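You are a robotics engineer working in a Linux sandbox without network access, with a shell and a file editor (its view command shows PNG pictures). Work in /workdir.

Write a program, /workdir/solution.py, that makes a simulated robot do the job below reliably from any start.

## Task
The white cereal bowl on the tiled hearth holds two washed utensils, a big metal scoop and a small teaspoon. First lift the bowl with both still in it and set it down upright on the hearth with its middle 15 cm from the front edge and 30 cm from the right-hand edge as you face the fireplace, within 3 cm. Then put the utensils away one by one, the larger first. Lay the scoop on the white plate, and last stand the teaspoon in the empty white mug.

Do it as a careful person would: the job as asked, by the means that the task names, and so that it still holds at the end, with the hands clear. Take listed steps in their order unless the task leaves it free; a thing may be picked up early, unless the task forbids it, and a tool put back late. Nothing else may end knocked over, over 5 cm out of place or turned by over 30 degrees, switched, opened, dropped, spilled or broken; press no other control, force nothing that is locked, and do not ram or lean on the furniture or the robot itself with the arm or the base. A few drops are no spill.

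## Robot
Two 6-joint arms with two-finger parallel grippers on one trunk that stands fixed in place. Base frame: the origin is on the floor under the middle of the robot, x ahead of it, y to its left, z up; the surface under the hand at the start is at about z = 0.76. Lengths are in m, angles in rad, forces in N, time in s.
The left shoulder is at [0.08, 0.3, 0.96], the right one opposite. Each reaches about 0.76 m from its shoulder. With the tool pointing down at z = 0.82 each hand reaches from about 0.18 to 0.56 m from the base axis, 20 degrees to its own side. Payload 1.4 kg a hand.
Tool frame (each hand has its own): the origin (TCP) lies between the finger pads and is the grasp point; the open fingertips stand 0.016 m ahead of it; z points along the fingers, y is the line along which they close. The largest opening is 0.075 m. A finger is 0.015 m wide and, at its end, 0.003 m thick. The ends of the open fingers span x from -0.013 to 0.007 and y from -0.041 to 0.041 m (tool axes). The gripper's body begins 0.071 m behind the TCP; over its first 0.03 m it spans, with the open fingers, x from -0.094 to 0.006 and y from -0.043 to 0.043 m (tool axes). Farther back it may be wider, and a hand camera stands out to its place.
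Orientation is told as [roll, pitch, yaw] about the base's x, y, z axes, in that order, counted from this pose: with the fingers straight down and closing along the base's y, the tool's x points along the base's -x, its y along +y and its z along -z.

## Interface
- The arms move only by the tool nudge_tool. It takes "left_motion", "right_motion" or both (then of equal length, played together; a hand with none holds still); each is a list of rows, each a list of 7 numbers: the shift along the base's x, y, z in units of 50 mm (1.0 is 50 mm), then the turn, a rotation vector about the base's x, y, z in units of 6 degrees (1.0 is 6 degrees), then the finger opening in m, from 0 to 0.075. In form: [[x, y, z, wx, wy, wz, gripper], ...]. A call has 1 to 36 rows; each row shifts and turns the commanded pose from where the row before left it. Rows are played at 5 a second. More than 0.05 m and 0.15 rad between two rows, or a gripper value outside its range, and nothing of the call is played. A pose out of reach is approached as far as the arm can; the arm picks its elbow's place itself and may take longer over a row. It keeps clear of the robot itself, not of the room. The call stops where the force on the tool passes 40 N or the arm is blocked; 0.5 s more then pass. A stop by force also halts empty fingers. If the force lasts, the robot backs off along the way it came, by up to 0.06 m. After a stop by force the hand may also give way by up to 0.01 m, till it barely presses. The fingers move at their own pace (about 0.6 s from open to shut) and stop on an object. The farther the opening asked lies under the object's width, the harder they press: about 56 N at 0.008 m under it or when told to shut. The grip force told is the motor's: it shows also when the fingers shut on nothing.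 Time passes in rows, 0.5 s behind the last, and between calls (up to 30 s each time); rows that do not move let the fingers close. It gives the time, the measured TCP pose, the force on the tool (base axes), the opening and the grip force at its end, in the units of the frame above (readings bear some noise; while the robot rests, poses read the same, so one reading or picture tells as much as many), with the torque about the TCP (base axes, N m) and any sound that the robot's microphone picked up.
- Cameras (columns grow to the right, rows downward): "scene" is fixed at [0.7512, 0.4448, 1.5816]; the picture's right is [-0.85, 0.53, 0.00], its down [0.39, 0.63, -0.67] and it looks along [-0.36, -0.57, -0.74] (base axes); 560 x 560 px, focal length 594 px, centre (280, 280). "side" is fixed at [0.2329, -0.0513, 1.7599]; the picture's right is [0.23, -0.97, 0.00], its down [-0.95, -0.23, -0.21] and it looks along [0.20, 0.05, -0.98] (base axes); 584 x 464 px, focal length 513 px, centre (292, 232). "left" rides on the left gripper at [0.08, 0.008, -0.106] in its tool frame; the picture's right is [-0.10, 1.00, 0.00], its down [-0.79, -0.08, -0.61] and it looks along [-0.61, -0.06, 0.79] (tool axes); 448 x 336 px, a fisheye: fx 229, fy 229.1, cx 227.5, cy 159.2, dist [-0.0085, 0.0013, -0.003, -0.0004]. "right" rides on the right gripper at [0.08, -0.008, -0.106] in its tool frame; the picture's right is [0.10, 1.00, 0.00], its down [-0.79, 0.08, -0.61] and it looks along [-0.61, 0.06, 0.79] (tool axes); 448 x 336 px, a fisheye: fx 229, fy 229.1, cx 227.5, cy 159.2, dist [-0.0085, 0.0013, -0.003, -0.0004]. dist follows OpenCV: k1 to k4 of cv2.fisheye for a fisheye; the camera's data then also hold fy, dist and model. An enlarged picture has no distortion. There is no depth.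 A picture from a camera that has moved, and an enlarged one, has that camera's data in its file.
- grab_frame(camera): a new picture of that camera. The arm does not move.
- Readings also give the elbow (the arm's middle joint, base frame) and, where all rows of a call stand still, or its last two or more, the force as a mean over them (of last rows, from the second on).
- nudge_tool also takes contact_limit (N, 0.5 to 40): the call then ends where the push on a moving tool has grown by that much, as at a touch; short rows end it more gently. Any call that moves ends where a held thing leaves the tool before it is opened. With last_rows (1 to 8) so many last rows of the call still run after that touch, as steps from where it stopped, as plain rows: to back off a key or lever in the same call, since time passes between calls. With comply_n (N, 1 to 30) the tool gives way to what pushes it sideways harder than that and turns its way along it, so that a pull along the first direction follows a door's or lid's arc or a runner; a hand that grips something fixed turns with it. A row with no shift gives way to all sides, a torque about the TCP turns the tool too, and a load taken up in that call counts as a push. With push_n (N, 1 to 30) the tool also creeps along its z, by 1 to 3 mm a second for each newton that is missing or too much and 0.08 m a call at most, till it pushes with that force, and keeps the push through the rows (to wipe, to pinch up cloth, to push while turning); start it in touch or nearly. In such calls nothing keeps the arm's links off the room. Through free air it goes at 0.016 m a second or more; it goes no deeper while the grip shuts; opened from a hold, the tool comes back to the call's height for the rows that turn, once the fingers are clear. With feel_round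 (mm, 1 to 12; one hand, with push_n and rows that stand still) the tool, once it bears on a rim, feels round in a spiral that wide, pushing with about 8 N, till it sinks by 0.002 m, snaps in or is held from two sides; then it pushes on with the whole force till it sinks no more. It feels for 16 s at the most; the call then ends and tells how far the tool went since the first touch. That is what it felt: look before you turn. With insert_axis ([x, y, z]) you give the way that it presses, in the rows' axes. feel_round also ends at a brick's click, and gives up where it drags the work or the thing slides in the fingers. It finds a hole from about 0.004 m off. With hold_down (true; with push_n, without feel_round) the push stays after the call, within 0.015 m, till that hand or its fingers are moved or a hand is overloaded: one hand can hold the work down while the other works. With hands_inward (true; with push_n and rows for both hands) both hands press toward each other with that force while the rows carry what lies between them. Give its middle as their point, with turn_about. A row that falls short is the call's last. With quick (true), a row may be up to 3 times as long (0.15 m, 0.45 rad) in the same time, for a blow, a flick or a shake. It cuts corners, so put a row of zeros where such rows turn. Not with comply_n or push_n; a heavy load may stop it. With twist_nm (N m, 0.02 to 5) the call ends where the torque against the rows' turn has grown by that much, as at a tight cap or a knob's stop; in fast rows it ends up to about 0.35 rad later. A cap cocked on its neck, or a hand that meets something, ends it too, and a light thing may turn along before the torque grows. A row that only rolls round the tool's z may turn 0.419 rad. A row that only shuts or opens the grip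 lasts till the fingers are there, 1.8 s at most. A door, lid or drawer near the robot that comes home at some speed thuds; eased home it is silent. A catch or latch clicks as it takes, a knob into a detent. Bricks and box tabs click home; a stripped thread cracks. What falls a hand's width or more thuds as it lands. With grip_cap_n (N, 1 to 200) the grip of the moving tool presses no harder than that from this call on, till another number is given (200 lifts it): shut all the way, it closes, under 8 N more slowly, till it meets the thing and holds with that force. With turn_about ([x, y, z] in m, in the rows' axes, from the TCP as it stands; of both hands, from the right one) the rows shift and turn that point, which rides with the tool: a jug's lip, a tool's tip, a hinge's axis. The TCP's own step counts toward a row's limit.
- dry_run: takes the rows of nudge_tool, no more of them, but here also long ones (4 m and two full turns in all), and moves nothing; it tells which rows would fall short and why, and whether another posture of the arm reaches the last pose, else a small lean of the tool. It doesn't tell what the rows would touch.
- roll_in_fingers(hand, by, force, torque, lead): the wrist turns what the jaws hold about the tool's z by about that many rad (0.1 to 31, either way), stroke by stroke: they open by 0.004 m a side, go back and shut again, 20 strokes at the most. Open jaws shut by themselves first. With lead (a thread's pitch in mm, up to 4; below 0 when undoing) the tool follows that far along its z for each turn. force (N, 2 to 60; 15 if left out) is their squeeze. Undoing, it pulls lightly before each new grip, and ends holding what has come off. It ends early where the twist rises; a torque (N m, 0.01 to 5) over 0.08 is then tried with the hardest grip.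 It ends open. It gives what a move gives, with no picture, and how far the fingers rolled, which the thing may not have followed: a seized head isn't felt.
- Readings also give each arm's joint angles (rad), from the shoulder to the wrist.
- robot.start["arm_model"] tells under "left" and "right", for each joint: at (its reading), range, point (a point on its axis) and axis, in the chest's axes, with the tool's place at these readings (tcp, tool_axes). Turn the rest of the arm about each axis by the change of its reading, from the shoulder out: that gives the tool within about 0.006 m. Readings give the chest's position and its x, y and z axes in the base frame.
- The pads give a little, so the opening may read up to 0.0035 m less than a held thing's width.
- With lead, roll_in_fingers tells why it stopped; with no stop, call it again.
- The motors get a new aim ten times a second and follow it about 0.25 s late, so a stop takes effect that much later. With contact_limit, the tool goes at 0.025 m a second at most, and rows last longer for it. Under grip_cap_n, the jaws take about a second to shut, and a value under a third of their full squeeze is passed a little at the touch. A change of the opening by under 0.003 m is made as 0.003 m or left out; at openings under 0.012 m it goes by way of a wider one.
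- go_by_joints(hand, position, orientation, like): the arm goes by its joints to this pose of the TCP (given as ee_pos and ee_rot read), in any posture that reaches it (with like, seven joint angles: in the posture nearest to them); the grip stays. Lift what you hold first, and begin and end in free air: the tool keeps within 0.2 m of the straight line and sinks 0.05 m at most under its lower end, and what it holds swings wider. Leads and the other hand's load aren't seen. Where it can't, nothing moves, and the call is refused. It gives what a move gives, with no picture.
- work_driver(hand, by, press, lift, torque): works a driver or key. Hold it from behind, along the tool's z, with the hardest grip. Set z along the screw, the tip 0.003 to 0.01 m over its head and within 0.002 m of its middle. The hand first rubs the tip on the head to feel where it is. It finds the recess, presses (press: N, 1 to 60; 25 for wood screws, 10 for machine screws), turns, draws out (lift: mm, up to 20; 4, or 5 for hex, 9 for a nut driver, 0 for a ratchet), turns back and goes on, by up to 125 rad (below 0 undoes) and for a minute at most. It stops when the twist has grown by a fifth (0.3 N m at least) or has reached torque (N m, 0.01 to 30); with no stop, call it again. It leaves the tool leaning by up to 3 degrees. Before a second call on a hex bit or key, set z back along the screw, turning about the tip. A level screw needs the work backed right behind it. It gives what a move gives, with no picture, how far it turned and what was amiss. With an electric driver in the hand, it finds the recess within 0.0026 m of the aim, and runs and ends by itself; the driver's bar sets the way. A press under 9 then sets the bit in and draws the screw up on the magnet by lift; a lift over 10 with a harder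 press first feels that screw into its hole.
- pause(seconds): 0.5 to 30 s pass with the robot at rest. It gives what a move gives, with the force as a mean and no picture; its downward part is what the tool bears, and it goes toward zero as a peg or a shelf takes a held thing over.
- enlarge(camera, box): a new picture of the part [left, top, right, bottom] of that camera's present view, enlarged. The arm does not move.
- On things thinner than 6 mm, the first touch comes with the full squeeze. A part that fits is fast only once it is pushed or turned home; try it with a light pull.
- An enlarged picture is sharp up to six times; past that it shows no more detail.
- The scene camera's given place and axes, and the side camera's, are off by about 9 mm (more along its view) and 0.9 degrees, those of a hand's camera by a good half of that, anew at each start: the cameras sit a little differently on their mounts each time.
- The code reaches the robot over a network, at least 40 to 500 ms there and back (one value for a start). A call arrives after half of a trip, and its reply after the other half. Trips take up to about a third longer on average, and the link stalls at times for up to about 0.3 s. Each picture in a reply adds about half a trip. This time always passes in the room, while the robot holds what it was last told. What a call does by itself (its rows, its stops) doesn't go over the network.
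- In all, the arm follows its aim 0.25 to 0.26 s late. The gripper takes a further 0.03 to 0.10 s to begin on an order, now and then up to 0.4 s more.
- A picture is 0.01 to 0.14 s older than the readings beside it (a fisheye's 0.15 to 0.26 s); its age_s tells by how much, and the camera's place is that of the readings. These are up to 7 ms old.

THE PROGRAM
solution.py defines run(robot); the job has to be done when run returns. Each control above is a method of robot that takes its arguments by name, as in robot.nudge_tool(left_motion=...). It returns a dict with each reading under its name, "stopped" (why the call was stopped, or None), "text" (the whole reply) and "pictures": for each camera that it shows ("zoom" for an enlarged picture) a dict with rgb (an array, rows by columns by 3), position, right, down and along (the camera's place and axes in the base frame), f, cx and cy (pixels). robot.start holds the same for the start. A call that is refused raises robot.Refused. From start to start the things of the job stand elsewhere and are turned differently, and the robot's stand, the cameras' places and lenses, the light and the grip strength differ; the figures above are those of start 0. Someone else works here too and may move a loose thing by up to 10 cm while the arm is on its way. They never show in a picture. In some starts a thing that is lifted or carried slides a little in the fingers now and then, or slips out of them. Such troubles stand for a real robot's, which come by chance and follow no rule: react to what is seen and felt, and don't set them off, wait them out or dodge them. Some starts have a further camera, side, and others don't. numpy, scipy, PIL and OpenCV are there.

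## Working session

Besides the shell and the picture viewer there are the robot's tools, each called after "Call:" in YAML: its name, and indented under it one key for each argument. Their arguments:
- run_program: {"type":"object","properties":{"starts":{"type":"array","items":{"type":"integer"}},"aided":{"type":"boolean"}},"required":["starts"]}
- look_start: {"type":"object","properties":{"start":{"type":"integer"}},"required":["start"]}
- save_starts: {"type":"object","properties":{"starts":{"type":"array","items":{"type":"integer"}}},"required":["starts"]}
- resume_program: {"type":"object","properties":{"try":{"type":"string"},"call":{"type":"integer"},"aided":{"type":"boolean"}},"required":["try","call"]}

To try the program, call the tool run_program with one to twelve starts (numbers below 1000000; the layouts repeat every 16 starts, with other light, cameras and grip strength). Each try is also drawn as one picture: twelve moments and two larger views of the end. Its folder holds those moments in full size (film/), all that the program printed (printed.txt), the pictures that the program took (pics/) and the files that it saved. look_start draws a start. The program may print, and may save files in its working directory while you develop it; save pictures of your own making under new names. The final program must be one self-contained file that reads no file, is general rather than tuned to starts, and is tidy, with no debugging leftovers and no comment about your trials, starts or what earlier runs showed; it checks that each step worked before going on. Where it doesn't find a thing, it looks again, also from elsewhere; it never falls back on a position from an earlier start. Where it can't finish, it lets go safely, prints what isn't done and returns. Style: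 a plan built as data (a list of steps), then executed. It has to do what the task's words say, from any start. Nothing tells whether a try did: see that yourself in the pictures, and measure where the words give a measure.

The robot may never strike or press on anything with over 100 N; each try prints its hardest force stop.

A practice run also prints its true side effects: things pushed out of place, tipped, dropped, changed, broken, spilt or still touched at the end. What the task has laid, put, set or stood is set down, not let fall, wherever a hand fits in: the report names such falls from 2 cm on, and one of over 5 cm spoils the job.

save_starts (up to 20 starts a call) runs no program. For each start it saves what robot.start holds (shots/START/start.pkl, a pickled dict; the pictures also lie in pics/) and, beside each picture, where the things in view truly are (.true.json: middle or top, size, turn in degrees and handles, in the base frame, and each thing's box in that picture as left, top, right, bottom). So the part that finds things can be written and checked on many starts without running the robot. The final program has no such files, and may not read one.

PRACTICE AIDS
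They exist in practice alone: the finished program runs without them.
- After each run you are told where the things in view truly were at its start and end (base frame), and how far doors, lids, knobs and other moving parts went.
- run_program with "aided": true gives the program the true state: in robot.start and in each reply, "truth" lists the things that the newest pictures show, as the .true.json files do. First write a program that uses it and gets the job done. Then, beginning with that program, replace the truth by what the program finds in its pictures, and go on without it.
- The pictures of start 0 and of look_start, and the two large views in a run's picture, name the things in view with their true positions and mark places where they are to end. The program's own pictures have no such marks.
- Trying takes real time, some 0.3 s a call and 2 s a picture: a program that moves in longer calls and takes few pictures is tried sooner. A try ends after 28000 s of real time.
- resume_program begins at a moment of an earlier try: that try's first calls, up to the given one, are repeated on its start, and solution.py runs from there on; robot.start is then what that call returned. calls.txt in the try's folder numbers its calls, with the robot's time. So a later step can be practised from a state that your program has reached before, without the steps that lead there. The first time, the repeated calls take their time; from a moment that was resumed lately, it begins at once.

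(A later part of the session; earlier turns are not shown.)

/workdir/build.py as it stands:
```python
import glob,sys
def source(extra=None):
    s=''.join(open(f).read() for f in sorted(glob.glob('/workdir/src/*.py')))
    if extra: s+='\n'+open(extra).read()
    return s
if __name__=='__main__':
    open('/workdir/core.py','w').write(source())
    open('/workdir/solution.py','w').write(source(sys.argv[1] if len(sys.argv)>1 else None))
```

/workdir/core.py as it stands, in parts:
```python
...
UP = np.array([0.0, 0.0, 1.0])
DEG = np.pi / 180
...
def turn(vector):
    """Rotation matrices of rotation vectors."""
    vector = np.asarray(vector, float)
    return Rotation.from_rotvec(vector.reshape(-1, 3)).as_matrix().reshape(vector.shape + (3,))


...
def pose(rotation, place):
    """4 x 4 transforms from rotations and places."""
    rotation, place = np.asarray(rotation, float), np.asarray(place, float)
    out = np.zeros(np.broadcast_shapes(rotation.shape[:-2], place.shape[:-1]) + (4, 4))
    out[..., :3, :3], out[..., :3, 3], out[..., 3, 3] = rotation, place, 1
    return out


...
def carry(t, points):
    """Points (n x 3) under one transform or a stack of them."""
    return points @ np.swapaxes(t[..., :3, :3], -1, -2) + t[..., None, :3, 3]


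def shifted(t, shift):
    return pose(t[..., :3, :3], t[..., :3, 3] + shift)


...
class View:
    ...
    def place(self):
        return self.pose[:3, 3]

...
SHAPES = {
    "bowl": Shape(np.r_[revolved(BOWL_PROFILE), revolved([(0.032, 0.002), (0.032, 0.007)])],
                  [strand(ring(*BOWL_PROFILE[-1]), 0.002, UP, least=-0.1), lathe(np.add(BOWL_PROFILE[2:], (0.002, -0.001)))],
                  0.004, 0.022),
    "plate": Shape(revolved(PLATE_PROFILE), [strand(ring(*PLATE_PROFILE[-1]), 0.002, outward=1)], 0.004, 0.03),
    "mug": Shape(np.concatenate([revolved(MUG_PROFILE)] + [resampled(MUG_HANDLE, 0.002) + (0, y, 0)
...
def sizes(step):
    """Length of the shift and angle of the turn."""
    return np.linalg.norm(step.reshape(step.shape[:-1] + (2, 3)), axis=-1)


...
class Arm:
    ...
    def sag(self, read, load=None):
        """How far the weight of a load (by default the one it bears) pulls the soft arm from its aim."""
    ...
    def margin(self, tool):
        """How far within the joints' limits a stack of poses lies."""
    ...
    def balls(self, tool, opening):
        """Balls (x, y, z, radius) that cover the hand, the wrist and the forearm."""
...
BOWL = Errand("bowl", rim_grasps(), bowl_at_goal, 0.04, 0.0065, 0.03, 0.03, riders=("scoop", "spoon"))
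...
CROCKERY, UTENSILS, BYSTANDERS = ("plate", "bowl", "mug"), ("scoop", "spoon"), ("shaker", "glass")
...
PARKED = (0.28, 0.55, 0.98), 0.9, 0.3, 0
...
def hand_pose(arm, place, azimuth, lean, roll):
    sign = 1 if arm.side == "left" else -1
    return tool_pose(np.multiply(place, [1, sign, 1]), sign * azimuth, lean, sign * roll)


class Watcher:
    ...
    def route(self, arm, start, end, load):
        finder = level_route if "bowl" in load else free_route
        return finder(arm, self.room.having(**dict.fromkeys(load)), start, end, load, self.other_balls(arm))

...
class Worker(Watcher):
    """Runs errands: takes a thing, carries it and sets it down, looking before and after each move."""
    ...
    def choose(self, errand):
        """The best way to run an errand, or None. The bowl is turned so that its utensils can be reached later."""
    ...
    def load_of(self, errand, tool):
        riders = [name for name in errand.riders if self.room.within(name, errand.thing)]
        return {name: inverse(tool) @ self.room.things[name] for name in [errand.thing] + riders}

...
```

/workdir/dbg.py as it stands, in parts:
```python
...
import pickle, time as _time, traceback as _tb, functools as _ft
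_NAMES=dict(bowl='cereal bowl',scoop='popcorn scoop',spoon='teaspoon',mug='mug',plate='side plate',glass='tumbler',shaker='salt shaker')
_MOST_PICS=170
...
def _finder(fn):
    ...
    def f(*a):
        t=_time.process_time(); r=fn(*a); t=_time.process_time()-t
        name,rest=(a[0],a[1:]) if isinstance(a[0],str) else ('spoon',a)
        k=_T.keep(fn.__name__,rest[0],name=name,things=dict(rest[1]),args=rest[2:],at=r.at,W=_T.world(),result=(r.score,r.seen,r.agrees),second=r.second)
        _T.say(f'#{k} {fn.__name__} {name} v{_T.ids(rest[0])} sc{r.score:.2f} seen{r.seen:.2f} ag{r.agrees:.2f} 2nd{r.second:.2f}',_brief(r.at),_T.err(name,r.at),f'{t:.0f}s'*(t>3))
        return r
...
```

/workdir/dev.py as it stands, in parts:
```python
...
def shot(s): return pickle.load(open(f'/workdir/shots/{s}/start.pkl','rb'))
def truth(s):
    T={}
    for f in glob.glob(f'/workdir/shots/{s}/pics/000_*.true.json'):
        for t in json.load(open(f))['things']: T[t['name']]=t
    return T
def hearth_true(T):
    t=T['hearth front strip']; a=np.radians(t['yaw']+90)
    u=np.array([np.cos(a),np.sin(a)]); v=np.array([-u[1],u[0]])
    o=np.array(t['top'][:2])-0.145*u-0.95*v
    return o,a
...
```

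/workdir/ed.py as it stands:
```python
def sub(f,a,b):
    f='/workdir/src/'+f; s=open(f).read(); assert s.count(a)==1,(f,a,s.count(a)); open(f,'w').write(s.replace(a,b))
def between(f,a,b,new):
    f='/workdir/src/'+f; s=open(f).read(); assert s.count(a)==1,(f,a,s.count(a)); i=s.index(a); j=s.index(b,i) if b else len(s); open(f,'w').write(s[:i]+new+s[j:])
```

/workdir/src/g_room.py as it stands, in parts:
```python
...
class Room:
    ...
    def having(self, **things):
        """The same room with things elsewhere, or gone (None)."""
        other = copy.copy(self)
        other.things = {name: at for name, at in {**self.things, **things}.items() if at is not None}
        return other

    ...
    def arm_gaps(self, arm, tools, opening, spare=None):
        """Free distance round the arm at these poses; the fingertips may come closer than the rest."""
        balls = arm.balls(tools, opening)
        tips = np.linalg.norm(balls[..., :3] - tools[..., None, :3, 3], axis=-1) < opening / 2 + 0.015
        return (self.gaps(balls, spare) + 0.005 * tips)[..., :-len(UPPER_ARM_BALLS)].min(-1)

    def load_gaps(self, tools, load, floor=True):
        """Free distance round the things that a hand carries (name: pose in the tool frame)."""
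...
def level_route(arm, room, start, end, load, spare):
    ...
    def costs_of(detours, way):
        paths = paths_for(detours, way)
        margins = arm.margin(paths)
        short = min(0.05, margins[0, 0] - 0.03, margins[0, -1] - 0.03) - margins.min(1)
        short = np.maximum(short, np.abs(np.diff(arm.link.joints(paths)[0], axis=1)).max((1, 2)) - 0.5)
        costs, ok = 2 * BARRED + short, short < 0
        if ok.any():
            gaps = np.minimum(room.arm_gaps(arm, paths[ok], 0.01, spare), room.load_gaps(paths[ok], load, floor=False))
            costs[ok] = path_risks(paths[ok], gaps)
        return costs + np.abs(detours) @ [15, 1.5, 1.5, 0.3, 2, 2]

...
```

```bash
cd /workdir && cat > t_routes.py <<'EOF'
"""t_routes.py LAYOUT...: plan the bowl's carry from the truth; draws v/a.png"""
from dev import *; from core import *; import sys,time
np.set_printoptions(precision=3,suppress=True,linewidth=200)
def true_worker(s):
    class R: start=shot(s); Refused=KeyError
    w=Worker(R); T=truth(s); o,a=hearth_true(T); w.room.hearth=pose(turn(a*UP),[o[0],o[1],0.76])
    def at(n,name,yaw=True):
        t=T[n]; Rm=turn(t['yaw']*DEG*UP*yaw); c=np.array(t['centre']); P=pose(Rm,c-Rm@SHAPES[name].middle)
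        if name not in UTENSILS: P[2,3]=0.76
        return P
    th=dict(bowl=at('cereal bowl','bowl',False),plate=at('side plate','plate'),mug=at('mug','mug'),scoop=at('popcorn scoop','scoop'),spoon=at('teaspoon','spoon'))
    H=w.room.hearth
    th['shaker']=pose(np.eye(3),th['bowl'][:3,3]+H[:3,:3]@[-0.02,-0.14,0]); th['glass']=H@pose(np.eye(3),[0.36,0.25,0])
    w.room.things=th
    for arm in w.arms.values(): arm.aim=arm.read=hand_pose(arm,*PARKED)
    return w
def draw(w,way,path,load):
    im=np.full((400,400,3),255,np.uint8); px=lambda p:(int(200-(p[1]-0.03)*380),int(400-(p[0]-0.05)*380))
    for k in range(0,len(path),3):
        for n,h in load.items():
            for b in carry(path[k]@h,SHAPES[n].balls[:,:3]): cv2.circle(im,px(b),1,(230,190,150) if n=='bowl' else (150,200,150),-1)
    for n,at in w.room.things.items():
        for b in carry(at,SHAPES[n].surface[::9]): cv2.circle(im,px(b),0,(0,0,0) if n not in load else (200,0,0),-1)
    for k in (0,10,20,30):
        for b in way.arm.balls(path[k],0.01):
            if b[2]-b[3]<0.9: cv2.circle(im,px(b),int(b[3]*380),(0,0,255),1)
    return im
if __name__=='__main__':
  ims=[]
  for s in map(int,sys.argv[1:]):
    w=true_worker(s); t=time.time(); way=w.choose(BOWL); t=time.time()-t
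    start=w.room.things['bowl']@way.grasp; ends=shifted(np.array([start,way.place@way.grasp]),BOWL.rise*UP); load=w.load_of(BOWL,start)
    p,c=w.route(way.arm,*ends,load); room=w.room.having(**dict.fromkeys(load))
    g={n:int(1000*min(r.arm_gaps(way.arm,p,0.01).min(),r.load_gaps(p,load,floor=False).min())) for n in room.things for r in [room.having(**{m:None for m in room.things if m!=n})]}
    print(s,way.arm.side,f'cost{way.cost:.1f} route{c:.1f} top{p[:,2,3].max()-start[2,3]:.3f} xz{way.grasp[2,0]:.2f} sag{sizes(way.arm.sag(start,load))[1]:.2f} margin{way.arm.margin(p).min():.2f}',{k:v for k,v in g.items() if v<35},f'{t:.0f}s',flush=True)
    im=draw(w,way,p,load); cv2.putText(im,str(s),(5,20),0,0.7,(0,0,0),2); ims.append(im)
  while len(ims)%4: ims.append(ims[0]*0)
  cv2.imwrite(f'v/routes{sys.argv[1]}.png',np.vstack([np.hstack(ims[k:k+4]) for k in range(0,len(ims),4)]))
EOF
python - <<'EOF'
from ed import *
sub('g_room.py',"np.abs(detours) @ [15, 1.5, 1.5, 0.3, 2, 2]","np.abs(detours) @ [70, 1.5, 1.5, 0.3, 2, 2]")
EOF
python build.py dbg.py; export OMP_NUM_THREADS=1; (python t_routes.py 0 1 2 3 4 5 6 7 > /tmp/a.txt 2>&1 & python t_routes.py 8 9 10 11 12 13 14 15 > /tmp/b.txt 2>&1; wait); cat /tmp/a.txt /tmp/b.txt; python -c "
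import cv2,numpy as np; cv2.imwrite('v/a.png',np.vstack([cv2.imread('v/routes0.png'),cv2.imread('v/routes8.png')]))"
```

```text
0 right cost2.4 route0.2 top0.030 xz0.00 sag0.14 margin0.22 {'mug': 32, 'shaker': 31} 8s
1 left cost5.7 route2.6 top0.057 xz-0.60 sag0.14 margin0.32 {'mug': 23, 'shaker': 23} 13s
2 right cost5.6 route3.6 top0.060 xz0.00 sag0.13 margin0.24 {'mug': 18, 'shaker': 17} 14s
3 left cost12.3 route0.6 top0.032 xz-0.72 sag0.15 margin0.13 {'mug': 29, 'shaker': 28, 'glass': 28} 7s
4 left cost5.8 route0.5 top0.032 xz-0.60 sag0.18 margin0.33 {'mug': 32, 'shaker': 28} 6s
5 right cost6.6 route4.5 top0.088 xz0.00 sag0.14 margin0.42 {'mug': 26, 'shaker': 25} 13s
6 right cost8.1 route3.2 top0.052 xz-0.72 sag0.19 margin0.19 {'mug': 15, 'shaker': 17} 9s
7 right cost6.6 route4.6 top0.090 xz-0.32 sag0.15 margin0.28 {'mug': 27, 'shaker': 27} 13s
8 left cost4.4 route0.2 top0.030 xz-0.72 sag0.18 margin0.27 {'shaker': 31} 8s
9 right cost4.4 route0.3 top0.031 xz-0.72 sag0.19 margin0.34 {'shaker': 30} 8s
10 left cost5.6 route1.2 top0.042 xz-0.47 sag0.16 margin0.21 {'mug': 28, 'shaker': 27, 'glass': 29} 6s
11 left cost4.7 route0.5 top0.032 xz-0.60 sag0.17 margin0.15 {'mug': 29, 'shaker': 31, 'glass': 33} 14s
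12 right cost3.7 route1.5 top0.040 xz0.00 sag0.13 margin0.46 {'mug': 22, 'shaker': 22} 14s
13 right cost5.9 route3.4 top0.070 xz0.00 sag0.14 margin0.33 {'mug': 24, 'shaker': 24} 13s
14 right cost4.2 route1.0 top0.031 xz-0.60 sag0.18 margin0.31 {'mug': 20, 'shaker': 20} 13s
15 left cost4.8 route0.6 top0.032 xz-0.60 sag0.17 margin0.08 {'mug': 28, 'shaker': 28} 7s
```

View /workdir/v/a.png

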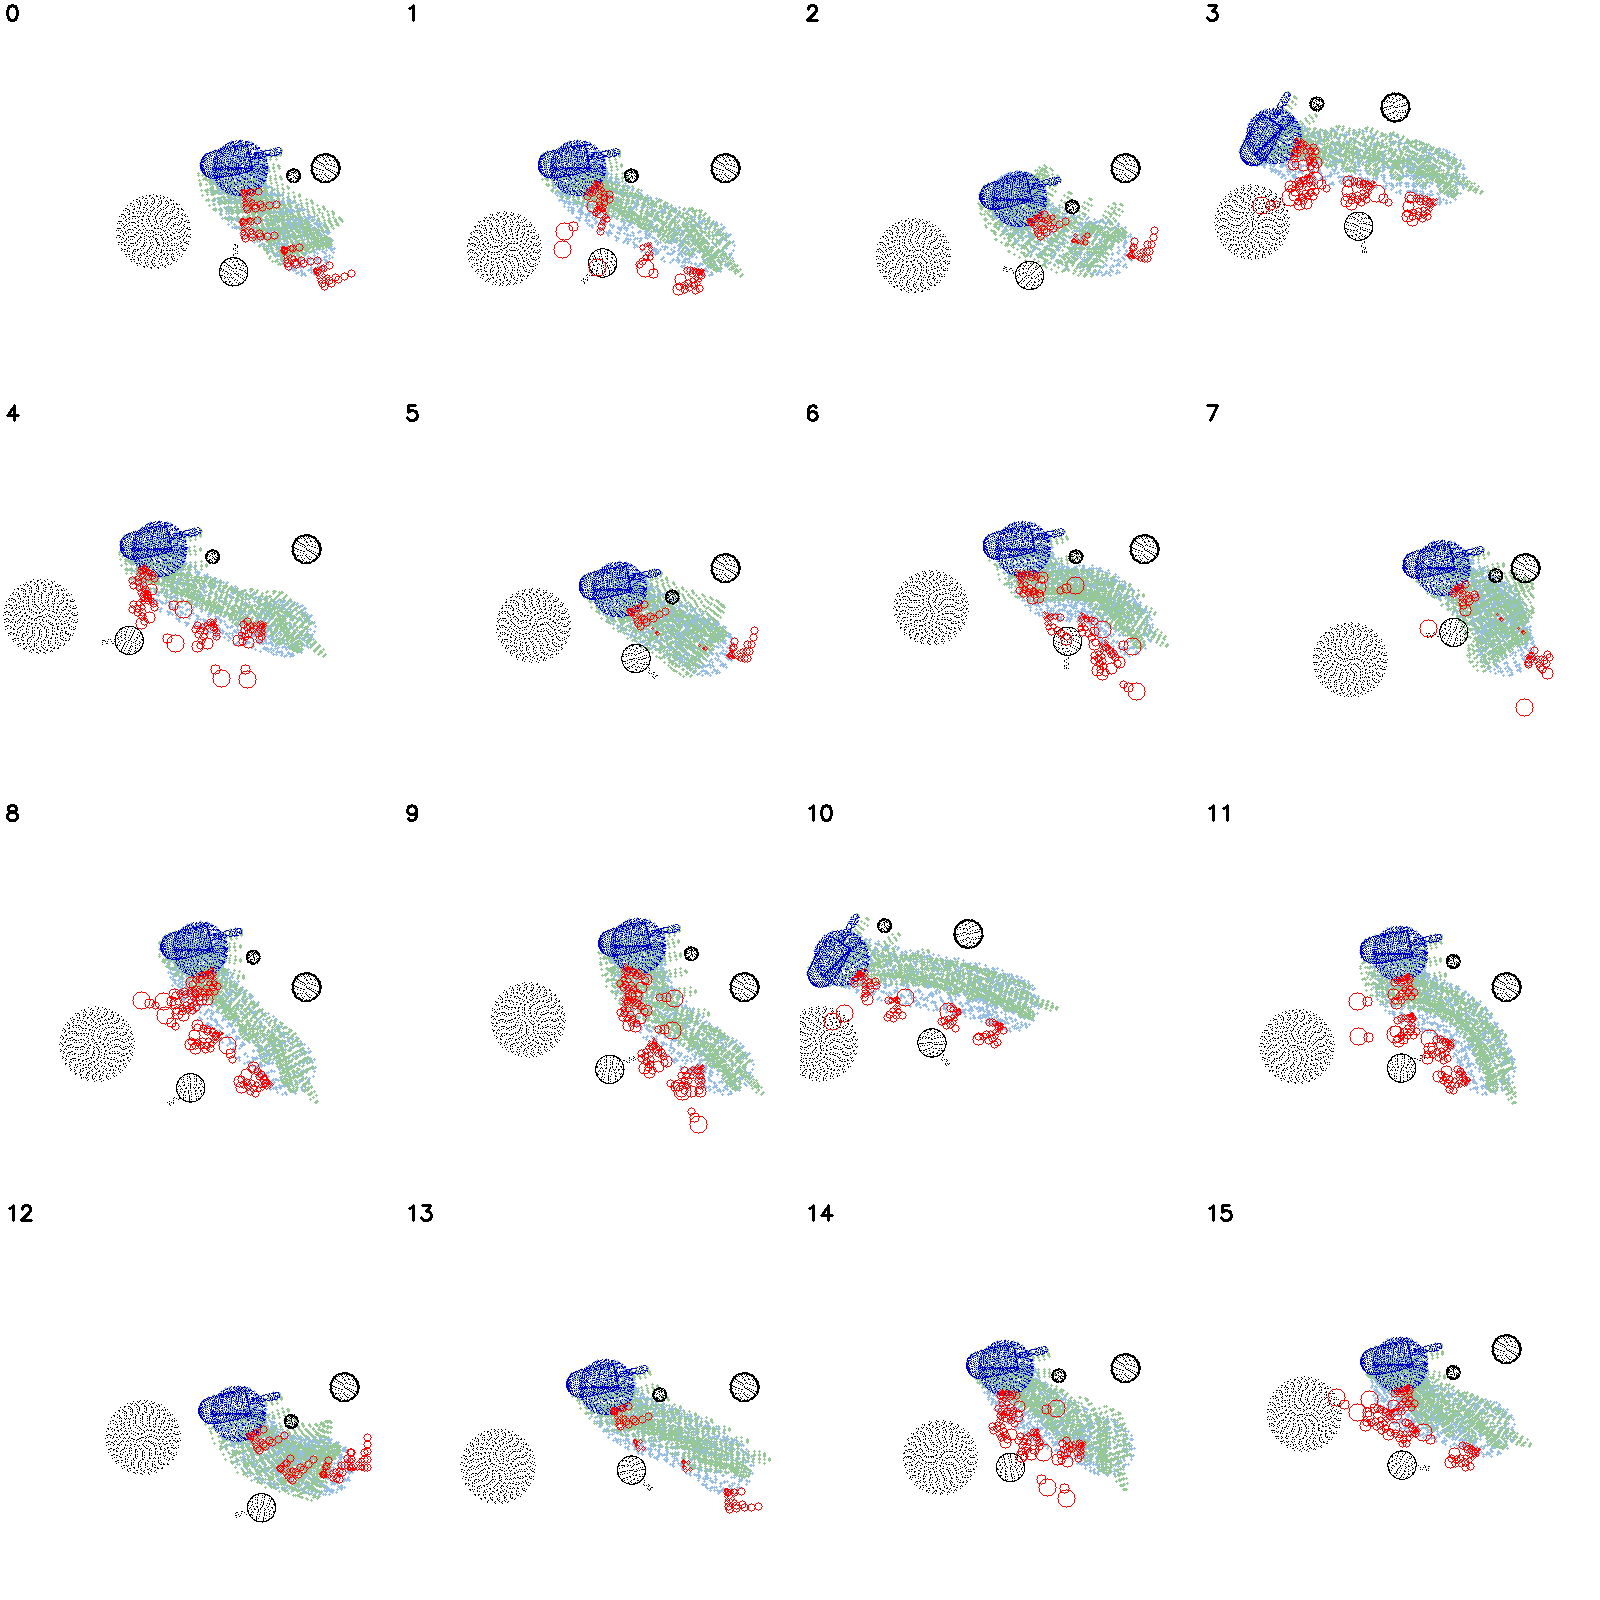

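```bash
cd /workdir && wc -l src/*.py && cat src/m_job.py
```

```text
   221 src/a_geom.py
   120 src/b_tiles.py
   167 src/c_shapes.py
    84 src/d_kin.py
    57 src/e_body.py
   216 src/f_arm.py
   144 src/g_room.py
   239 src/h_grasps.py
    95 src/i_sight.py
   284 src/j_find.py
    61 src/k_hearth.py
   195 src/l_watch.py
   276 src/m_job.py
  2159 total

# ----------------------------------------------------------------------------- handling

class Worker(Watcher):
    """Runs errands: takes a thing, carries it and sets it down, looking before and after each move."""

    def __init__(self, robot):
        super().__init__(robot)
        self.bowl_set_down = self.bowl_carried = False

    def choose(self, errand):
        """The best way to run an errand, or None. The bowl is turned so that its utensils can be reached later."""
        arms = self.arms.values()
        if errand is not BOWL:
            return min(all_ways(arms, self.room, errand), key=lambda way: way.cost, default=None)
        best = None
        places = bowl_at_goal(self.room)[0], outlook(arms, self.room)
        for way in all_ways(arms, self.room, BOWL, places, each=True)[:10]:
            if best and way.cost + 0.2 > best.cost:
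                break
            start = self.room.things["bowl"] @ way.grasp
            ends = shifted(np.array([start, way.place @ way.grasp]), BOWL.rise * UP)
            way.cost += self.route(way.arm, *ends, self.load_of(BOWL, start))[1]
            best = min(best or way, way, key=lambda way: way.cost)
        return best

    def load_of(self, errand, tool):
        riders = [name for name in errand.riders if self.room.within(name, errand.thing)]
        return {name: inverse(tool) @ self.room.things[name] for name in [errand.thing] + riders}

    def note_load(self, arm):
        self.room = self.room.having(**{name: arm.tool @ held for name, held in arm.load.items()})

    def look_close(self, arm, middle):
        """Pictures of a place from the fixed cameras and from the hand, which is set right by them."""
        hand = self.sight.view(arm.side)
        if not hand.placed:
            camera = place_on_things(hand, self.room.having(**dict.fromkeys(arm.load)).things)
            if camera is not None:
                hand.pose = camera
                arm.correct(camera)
        return self.sight.close_ups(middle, 0.15) + [hand]

    def take(self, errand, way):
        """Go to the thing, see that it is still there, close the fingers on it and lift it."""
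        arm, name = way.arm, errand.thing
        planned = self.room.things[name] @ way.grasp
        arm.opening = errand.opening
        self.travel(arm, backed_off(planned, STANDOFF))
        views, bowl = self.look_close(arm, self.room.middle(name)), self.room.middle("bowl")
        if name == "bowl" or self.room.within(name, "bowl"):
            if self.locate_crockery("bowl", views) is False or np.linalg.norm(self.room.middle("bowl") - bowl) > 0.012:
                raise Trouble("the bowl is no longer where it was")
        if name in UTENSILS:
            sighting = self.sight_utensil(name, views, self.room.middle(name), 0.03)
            if not self.believe(name, sighting) and sighting.seen > 0.4:
                raise Trouble(f"the {LABELS[name]} is no longer where it was")
            way = next(iter(all_ways([arm], self.room, errand, near=planned)), None)
        if way is None or apart(planned, self.room.things[name] @ way.grasp) > 0.06:
            raise Trouble(f"the {LABELS[name]} lies otherwise than it seemed to")
        grasp = self.room.things[name] @ way.grasp
        grasp = shifted(grasp, -0.002 * UP * (grasp[2, 3] < LEVEL + 0.02))  # let the tips touch the tiles
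        stop = arm.reach(backed_off(grasp, STANDOFF - 0.02), within=0.004) or arm.reach(grasp, within=0.002)
        if stop or arm.miss(grasp) > 0.012:
            raise Trouble(stop or f"the fingers don't get to the {LABELS[name]}")
        arm.set_fingers(*np.arange(0.028, -0.001, -0.004).clip(0))
        if arm.width < errand.thinnest:
            raise Trouble(f"the fingers missed the {LABELS[name]}")
        start = arm.tool
        arm.hold(self.load_of(errand, start))
        stop = arm.lift(errand.rise)
        self.check_grip(errand, arm)
        if arm.width < errand.thinnest or arm.tool[2, 3] < start[2, 3] + errand.rise / 2:
            arm.hold({})
            arm.follow(line(arm.tool, start), GENTLE)
            raise Trouble(stop or f"the {LABELS[name]} doesn't come up with the fingers")
        return way

    def check_grip(self, errand, arm):
        if arm.dropped or arm.width < errand.thinnest / 3:
            self.drop_load(arm, errand.thing)
            raise Trouble(f"the {LABELS[errand.thing]} is out of the fingers")

    def drop_load(self, arm, name):
        """The hand is empty: reckon that the thing lies under it, till it is seen again."""
        self.note_load(arm)
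        at = self.room.things[name]
        at = pose(turn(np.arctan2(at[1, 0], at[0, 0]) * UP), at[:3, 3]) if name == "bowl" else at
        errand = replace(BOWL, thing=name, riders=tuple(arm.load))
        self.room = after_errand(self.room, errand, rested(at, name, self.room.things))
        arm.hold({})

    def sight_load(self, errand, arm, views):
        """See how the thing sits in the fingers. Returns the sighting, if it can be believed."""
        name = errand.thing
        self.note_load(arm)
        sighting = find_held(name, views, self.room.things, arm.tool, arm.load[name])
        if not sighting.beats(*CONVINCING_HELD[name]):
            return None
        self.room = after_errand(self.room, replace(errand, riders=tuple(arm.load)), sighting.at)
        arm.load = {name: inverse(arm.tool) @ self.room.things[name] for name in arm.load}
        return sighting

    def look_round(self, errand, arm, arrived):
        """See how the load is held and where the crockery stands; in doubt, the other hand looks too.

        Returns what stays in doubt. Once arrived, it takes more to be sure of the load and of its place.
        """
        name, before = errand.thing, self.room.middle(errand.thing)
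        self.check_grip(errand, arm)
        self.note_load(arm)
        views, overview = self.look_close(arm, self.room.middle(name)), self.sight.overview()
        for turns in range(4):
            sighting = self.sight_load(errand, arm, views)
            unfelt = arm.width < 0.004 and name == "spoon"  # shut fingers don't tell whether they hold it
            if unfelt and not sighting and not turns:
                lying = self.sight_utensil(name, views + self.sight.close_ups(before, 0.15), before, 0.06)
                if lying.beats(0.3, 0.6):
                    arm.hold({})
                    self.believe(name, lying)
                    raise Trouble("the teaspoon is out of the fingers")
            found = {other: self.locate_crockery(other, views + overview)
                     for other in sorted(self.room.things.keys() - {name, *UTENSILS})}
            missed = [other for other in CROCKERY if found.get(other) is False]
            if unfelt and not sighting:
                missed.append(name)
            wanted = missed.copy()
            if arrived and not found.get(errand.onto, True):
                wanted.append(errand.onto)
            if arrived and (not sighting or name == "spoon" and sighting.second < 0.07):
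                wanted.append(name)
            if not wanted or turns == 3:
                return missed
            views += self.peer(self.room.middle(wanted[0]), turns)

    def bring(self, errand, arm, wished=None):
        """Carry what the hand holds to the errand's place, if may be with the tool as wished, and set it down."""
        name, taken = errand.thing, inverse(arm.load[errand.thing])
        for _ in range(5):
            arrived = wished is not None and arm.miss(shifted(wished, errand.descent * UP)) < 0.04
            missed = self.look_round(errand, arm, arrived)
            if missed and errand.onto:
                raise Trouble(f"the {LABELS[missed[0]]} is not to be seen")
            # A bowl that has drooped in the fingers rights itself again as it is set down.
            grasps = line(inverse(arm.load[name]), taken, 3)[:3 if name == "bowl" else 1]
            places, costs = errand.places(self.room.having(**dict.fromkeys(arm.load)))
            if wished is not None:
                costs = costs + (60 if name == "bowl" else 25) * apart(wished, places @ grasps[0])
            held = replace(errand, riders=tuple(arm.load), roomy=0.0)
            ways = best_ways(arm, self.room, held, grasps, np.arange(len(grasps)), places, costs)
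            if not ways:
                raise Trouble(f"the {LABELS[name]} can't be put down as it is held")
            wished = ways[0].place @ ways[0].grasp
            above = shifted(wished, errand.descent * UP)
            if arrived and arm.miss(above) < 0.03:
                return self.set_down(errand, arm, wished)
            self.travel(arm, above)
        raise Trouble(f"the {LABELS[name]} doesn't get to its place")

    def set_down(self, errand, arm, tool):
        """Lower the load till it rests, hand its weight over, let go and draw back."""
        stop = arm.reach(shifted(tool, 0.85 * errand.descent * UP), within=0.004)
        stop = stop or arm.reach(shifted(tool, 0.002 * UP), within=0.003)
        self.check_grip(errand, arm)
        if arm.miss(tool) > 0.018:
            raise Trouble(stop or f"the {LABELS[errand.thing]} doesn't get down")
        arm.bearing = False
        arm.follow(line(arm.tool, tool), GENTLE)
        self.let_go(errand, arm)

    def let_go(self, errand, arm):
        self.note_load(arm)
        if "bowl" in arm.load:
            self.drop_load(arm, "bowl")
        arm.hold({})
        arm.set_fingers(*np.minimum(arm.width + np.array([0.004, 0.008, 1]), errand.opening))
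        arm.follow(line(arm.tool, backed_off(arm.tool, STANDOFF)), STEADY)

    def unburden(self, errand, arm):
        """After trouble, put down whatever the hand still holds, and draw back."""
        name = errand.thing
        with contextlib.suppress(Trouble):
            if arm.load:
                if self.room.having(**dict.fromkeys(arm.load)).load_gaps(arm.tool, arm.load) < 0.015:
                    arm.reach(shifted(arm.tool, errand.descent * UP), within=0.01)
                return self.bring(errand.aside(), arm)
        if arm.load:
            arm.bearing = False
            down = rested(arm.tool @ arm.load[name], name, self.room.things) @ inverse(arm.load[name])
            arm.follow(line(arm.tool, down), GENTLE)
        self.let_go(errand, arm)

    def detours(self, errand):
        """What can be done first where no grasp suits both ends of an errand: the thing is laid down handier."""
        if errand is BOWL:
            return [BOWL.aside()]
        arms = self.arms.values()
        aside = halfway(arms, errand.aside(), errand)
        if not self.room.within(errand.thing, "bowl"):
            return [aside]
        return [halfway(arms, SPOON_TO_BOWL, errand), aside, BOWL] if errand is SPOON else [aside, BOWL]

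    def run_errand(self, wanted):
        for errand in [wanted] + self.detours(wanted):
            way = self.choose(errand)
            if way:
                break
        else:
            raise Trouble(f"neither hand can take the {LABELS[wanted.thing]}")
        grasp = self.room.things[errand.thing] @ way.grasp
        try:
            way = self.take(errand, way)
            self.bring(errand, way.arm, way.place @ way.grasp)
            self.bowl_set_down = errand is BOWL
        except (Trouble, self.robot.Refused):
            self.room.failed_grasps.append(grasp)
            self.unburden(errand, way.arm)
            raise
        finally:
            if not way.arm.load:
                self.park(way.arm)

    def review(self):
        """See how things stand. The bowl counts as carried once it was set down with both utensils in it."""
        if self.room.hearth is None:
            self.survey()
        self.take_stock()
        self.bowl_carried |= self.bowl_set_down and all(self.holds(name, "bowl") for name in UTENSILS)
        self.bowl_set_down = False

    def holds(self, name, support):
        return self.room.within(name, support) if name in self.room.things else support == "bowl"

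    def bowl_is_placed(self):
        off = carry(inverse(self.room.hearth), self.room.middle("bowl")[None])[0] - GOAL
        return self.bowl_carried and np.hypot(*off[:2]) < 0.02


# ----------------------------------------------------------------------------- the plan

@dataclass
class Step:
    words: str
    errand: Errand
    is_done: Callable


PLAN = [
    Step("have the teaspoon in the bowl", SPOON_TO_BOWL,
         lambda worker: worker.bowl_carried or worker.holds("spoon", "bowl")),
    Step("have the scoop in the bowl", SCOOP_TO_BOWL,
         lambda worker: worker.bowl_carried or worker.holds("scoop", "bowl")),
    Step("set the bowl down at its place", BOWL, Worker.bowl_is_placed),
    Step("lay the scoop on the plate", SCOOP, lambda worker: worker.holds("scoop", "plate")),
    Step("stand the teaspoon in the mug", SPOON, lambda worker: worker.holds("spoon", "mug")),
]
MOST_ROUNDS, MOST_TROUBLES_IN_A_ROW = 14, 5


def run(robot):
    """Look, do the first step that isn't done, and so on till all are."""
    worker, left, troubles = Worker(robot), PLAN, 0
    for rounds in range(MOST_ROUNDS + 1):
        try:
            worker.review()
            left = [step for step in PLAN if not step.is_done(worker)]
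            if not left or rounds == MOST_ROUNDS:
                break
            worker.run_errand(left[0].errand)
            troubles = 0
        except (Trouble, robot.Refused) as trouble:
            print(f"Trouble: {trouble}.")
            troubles += 1
            if troubles == MOST_TROUBLES_IN_A_ROW:
                break
    print("Not done: " + "; ".join(step.words for step in left) + "." if left else "All done.")
```

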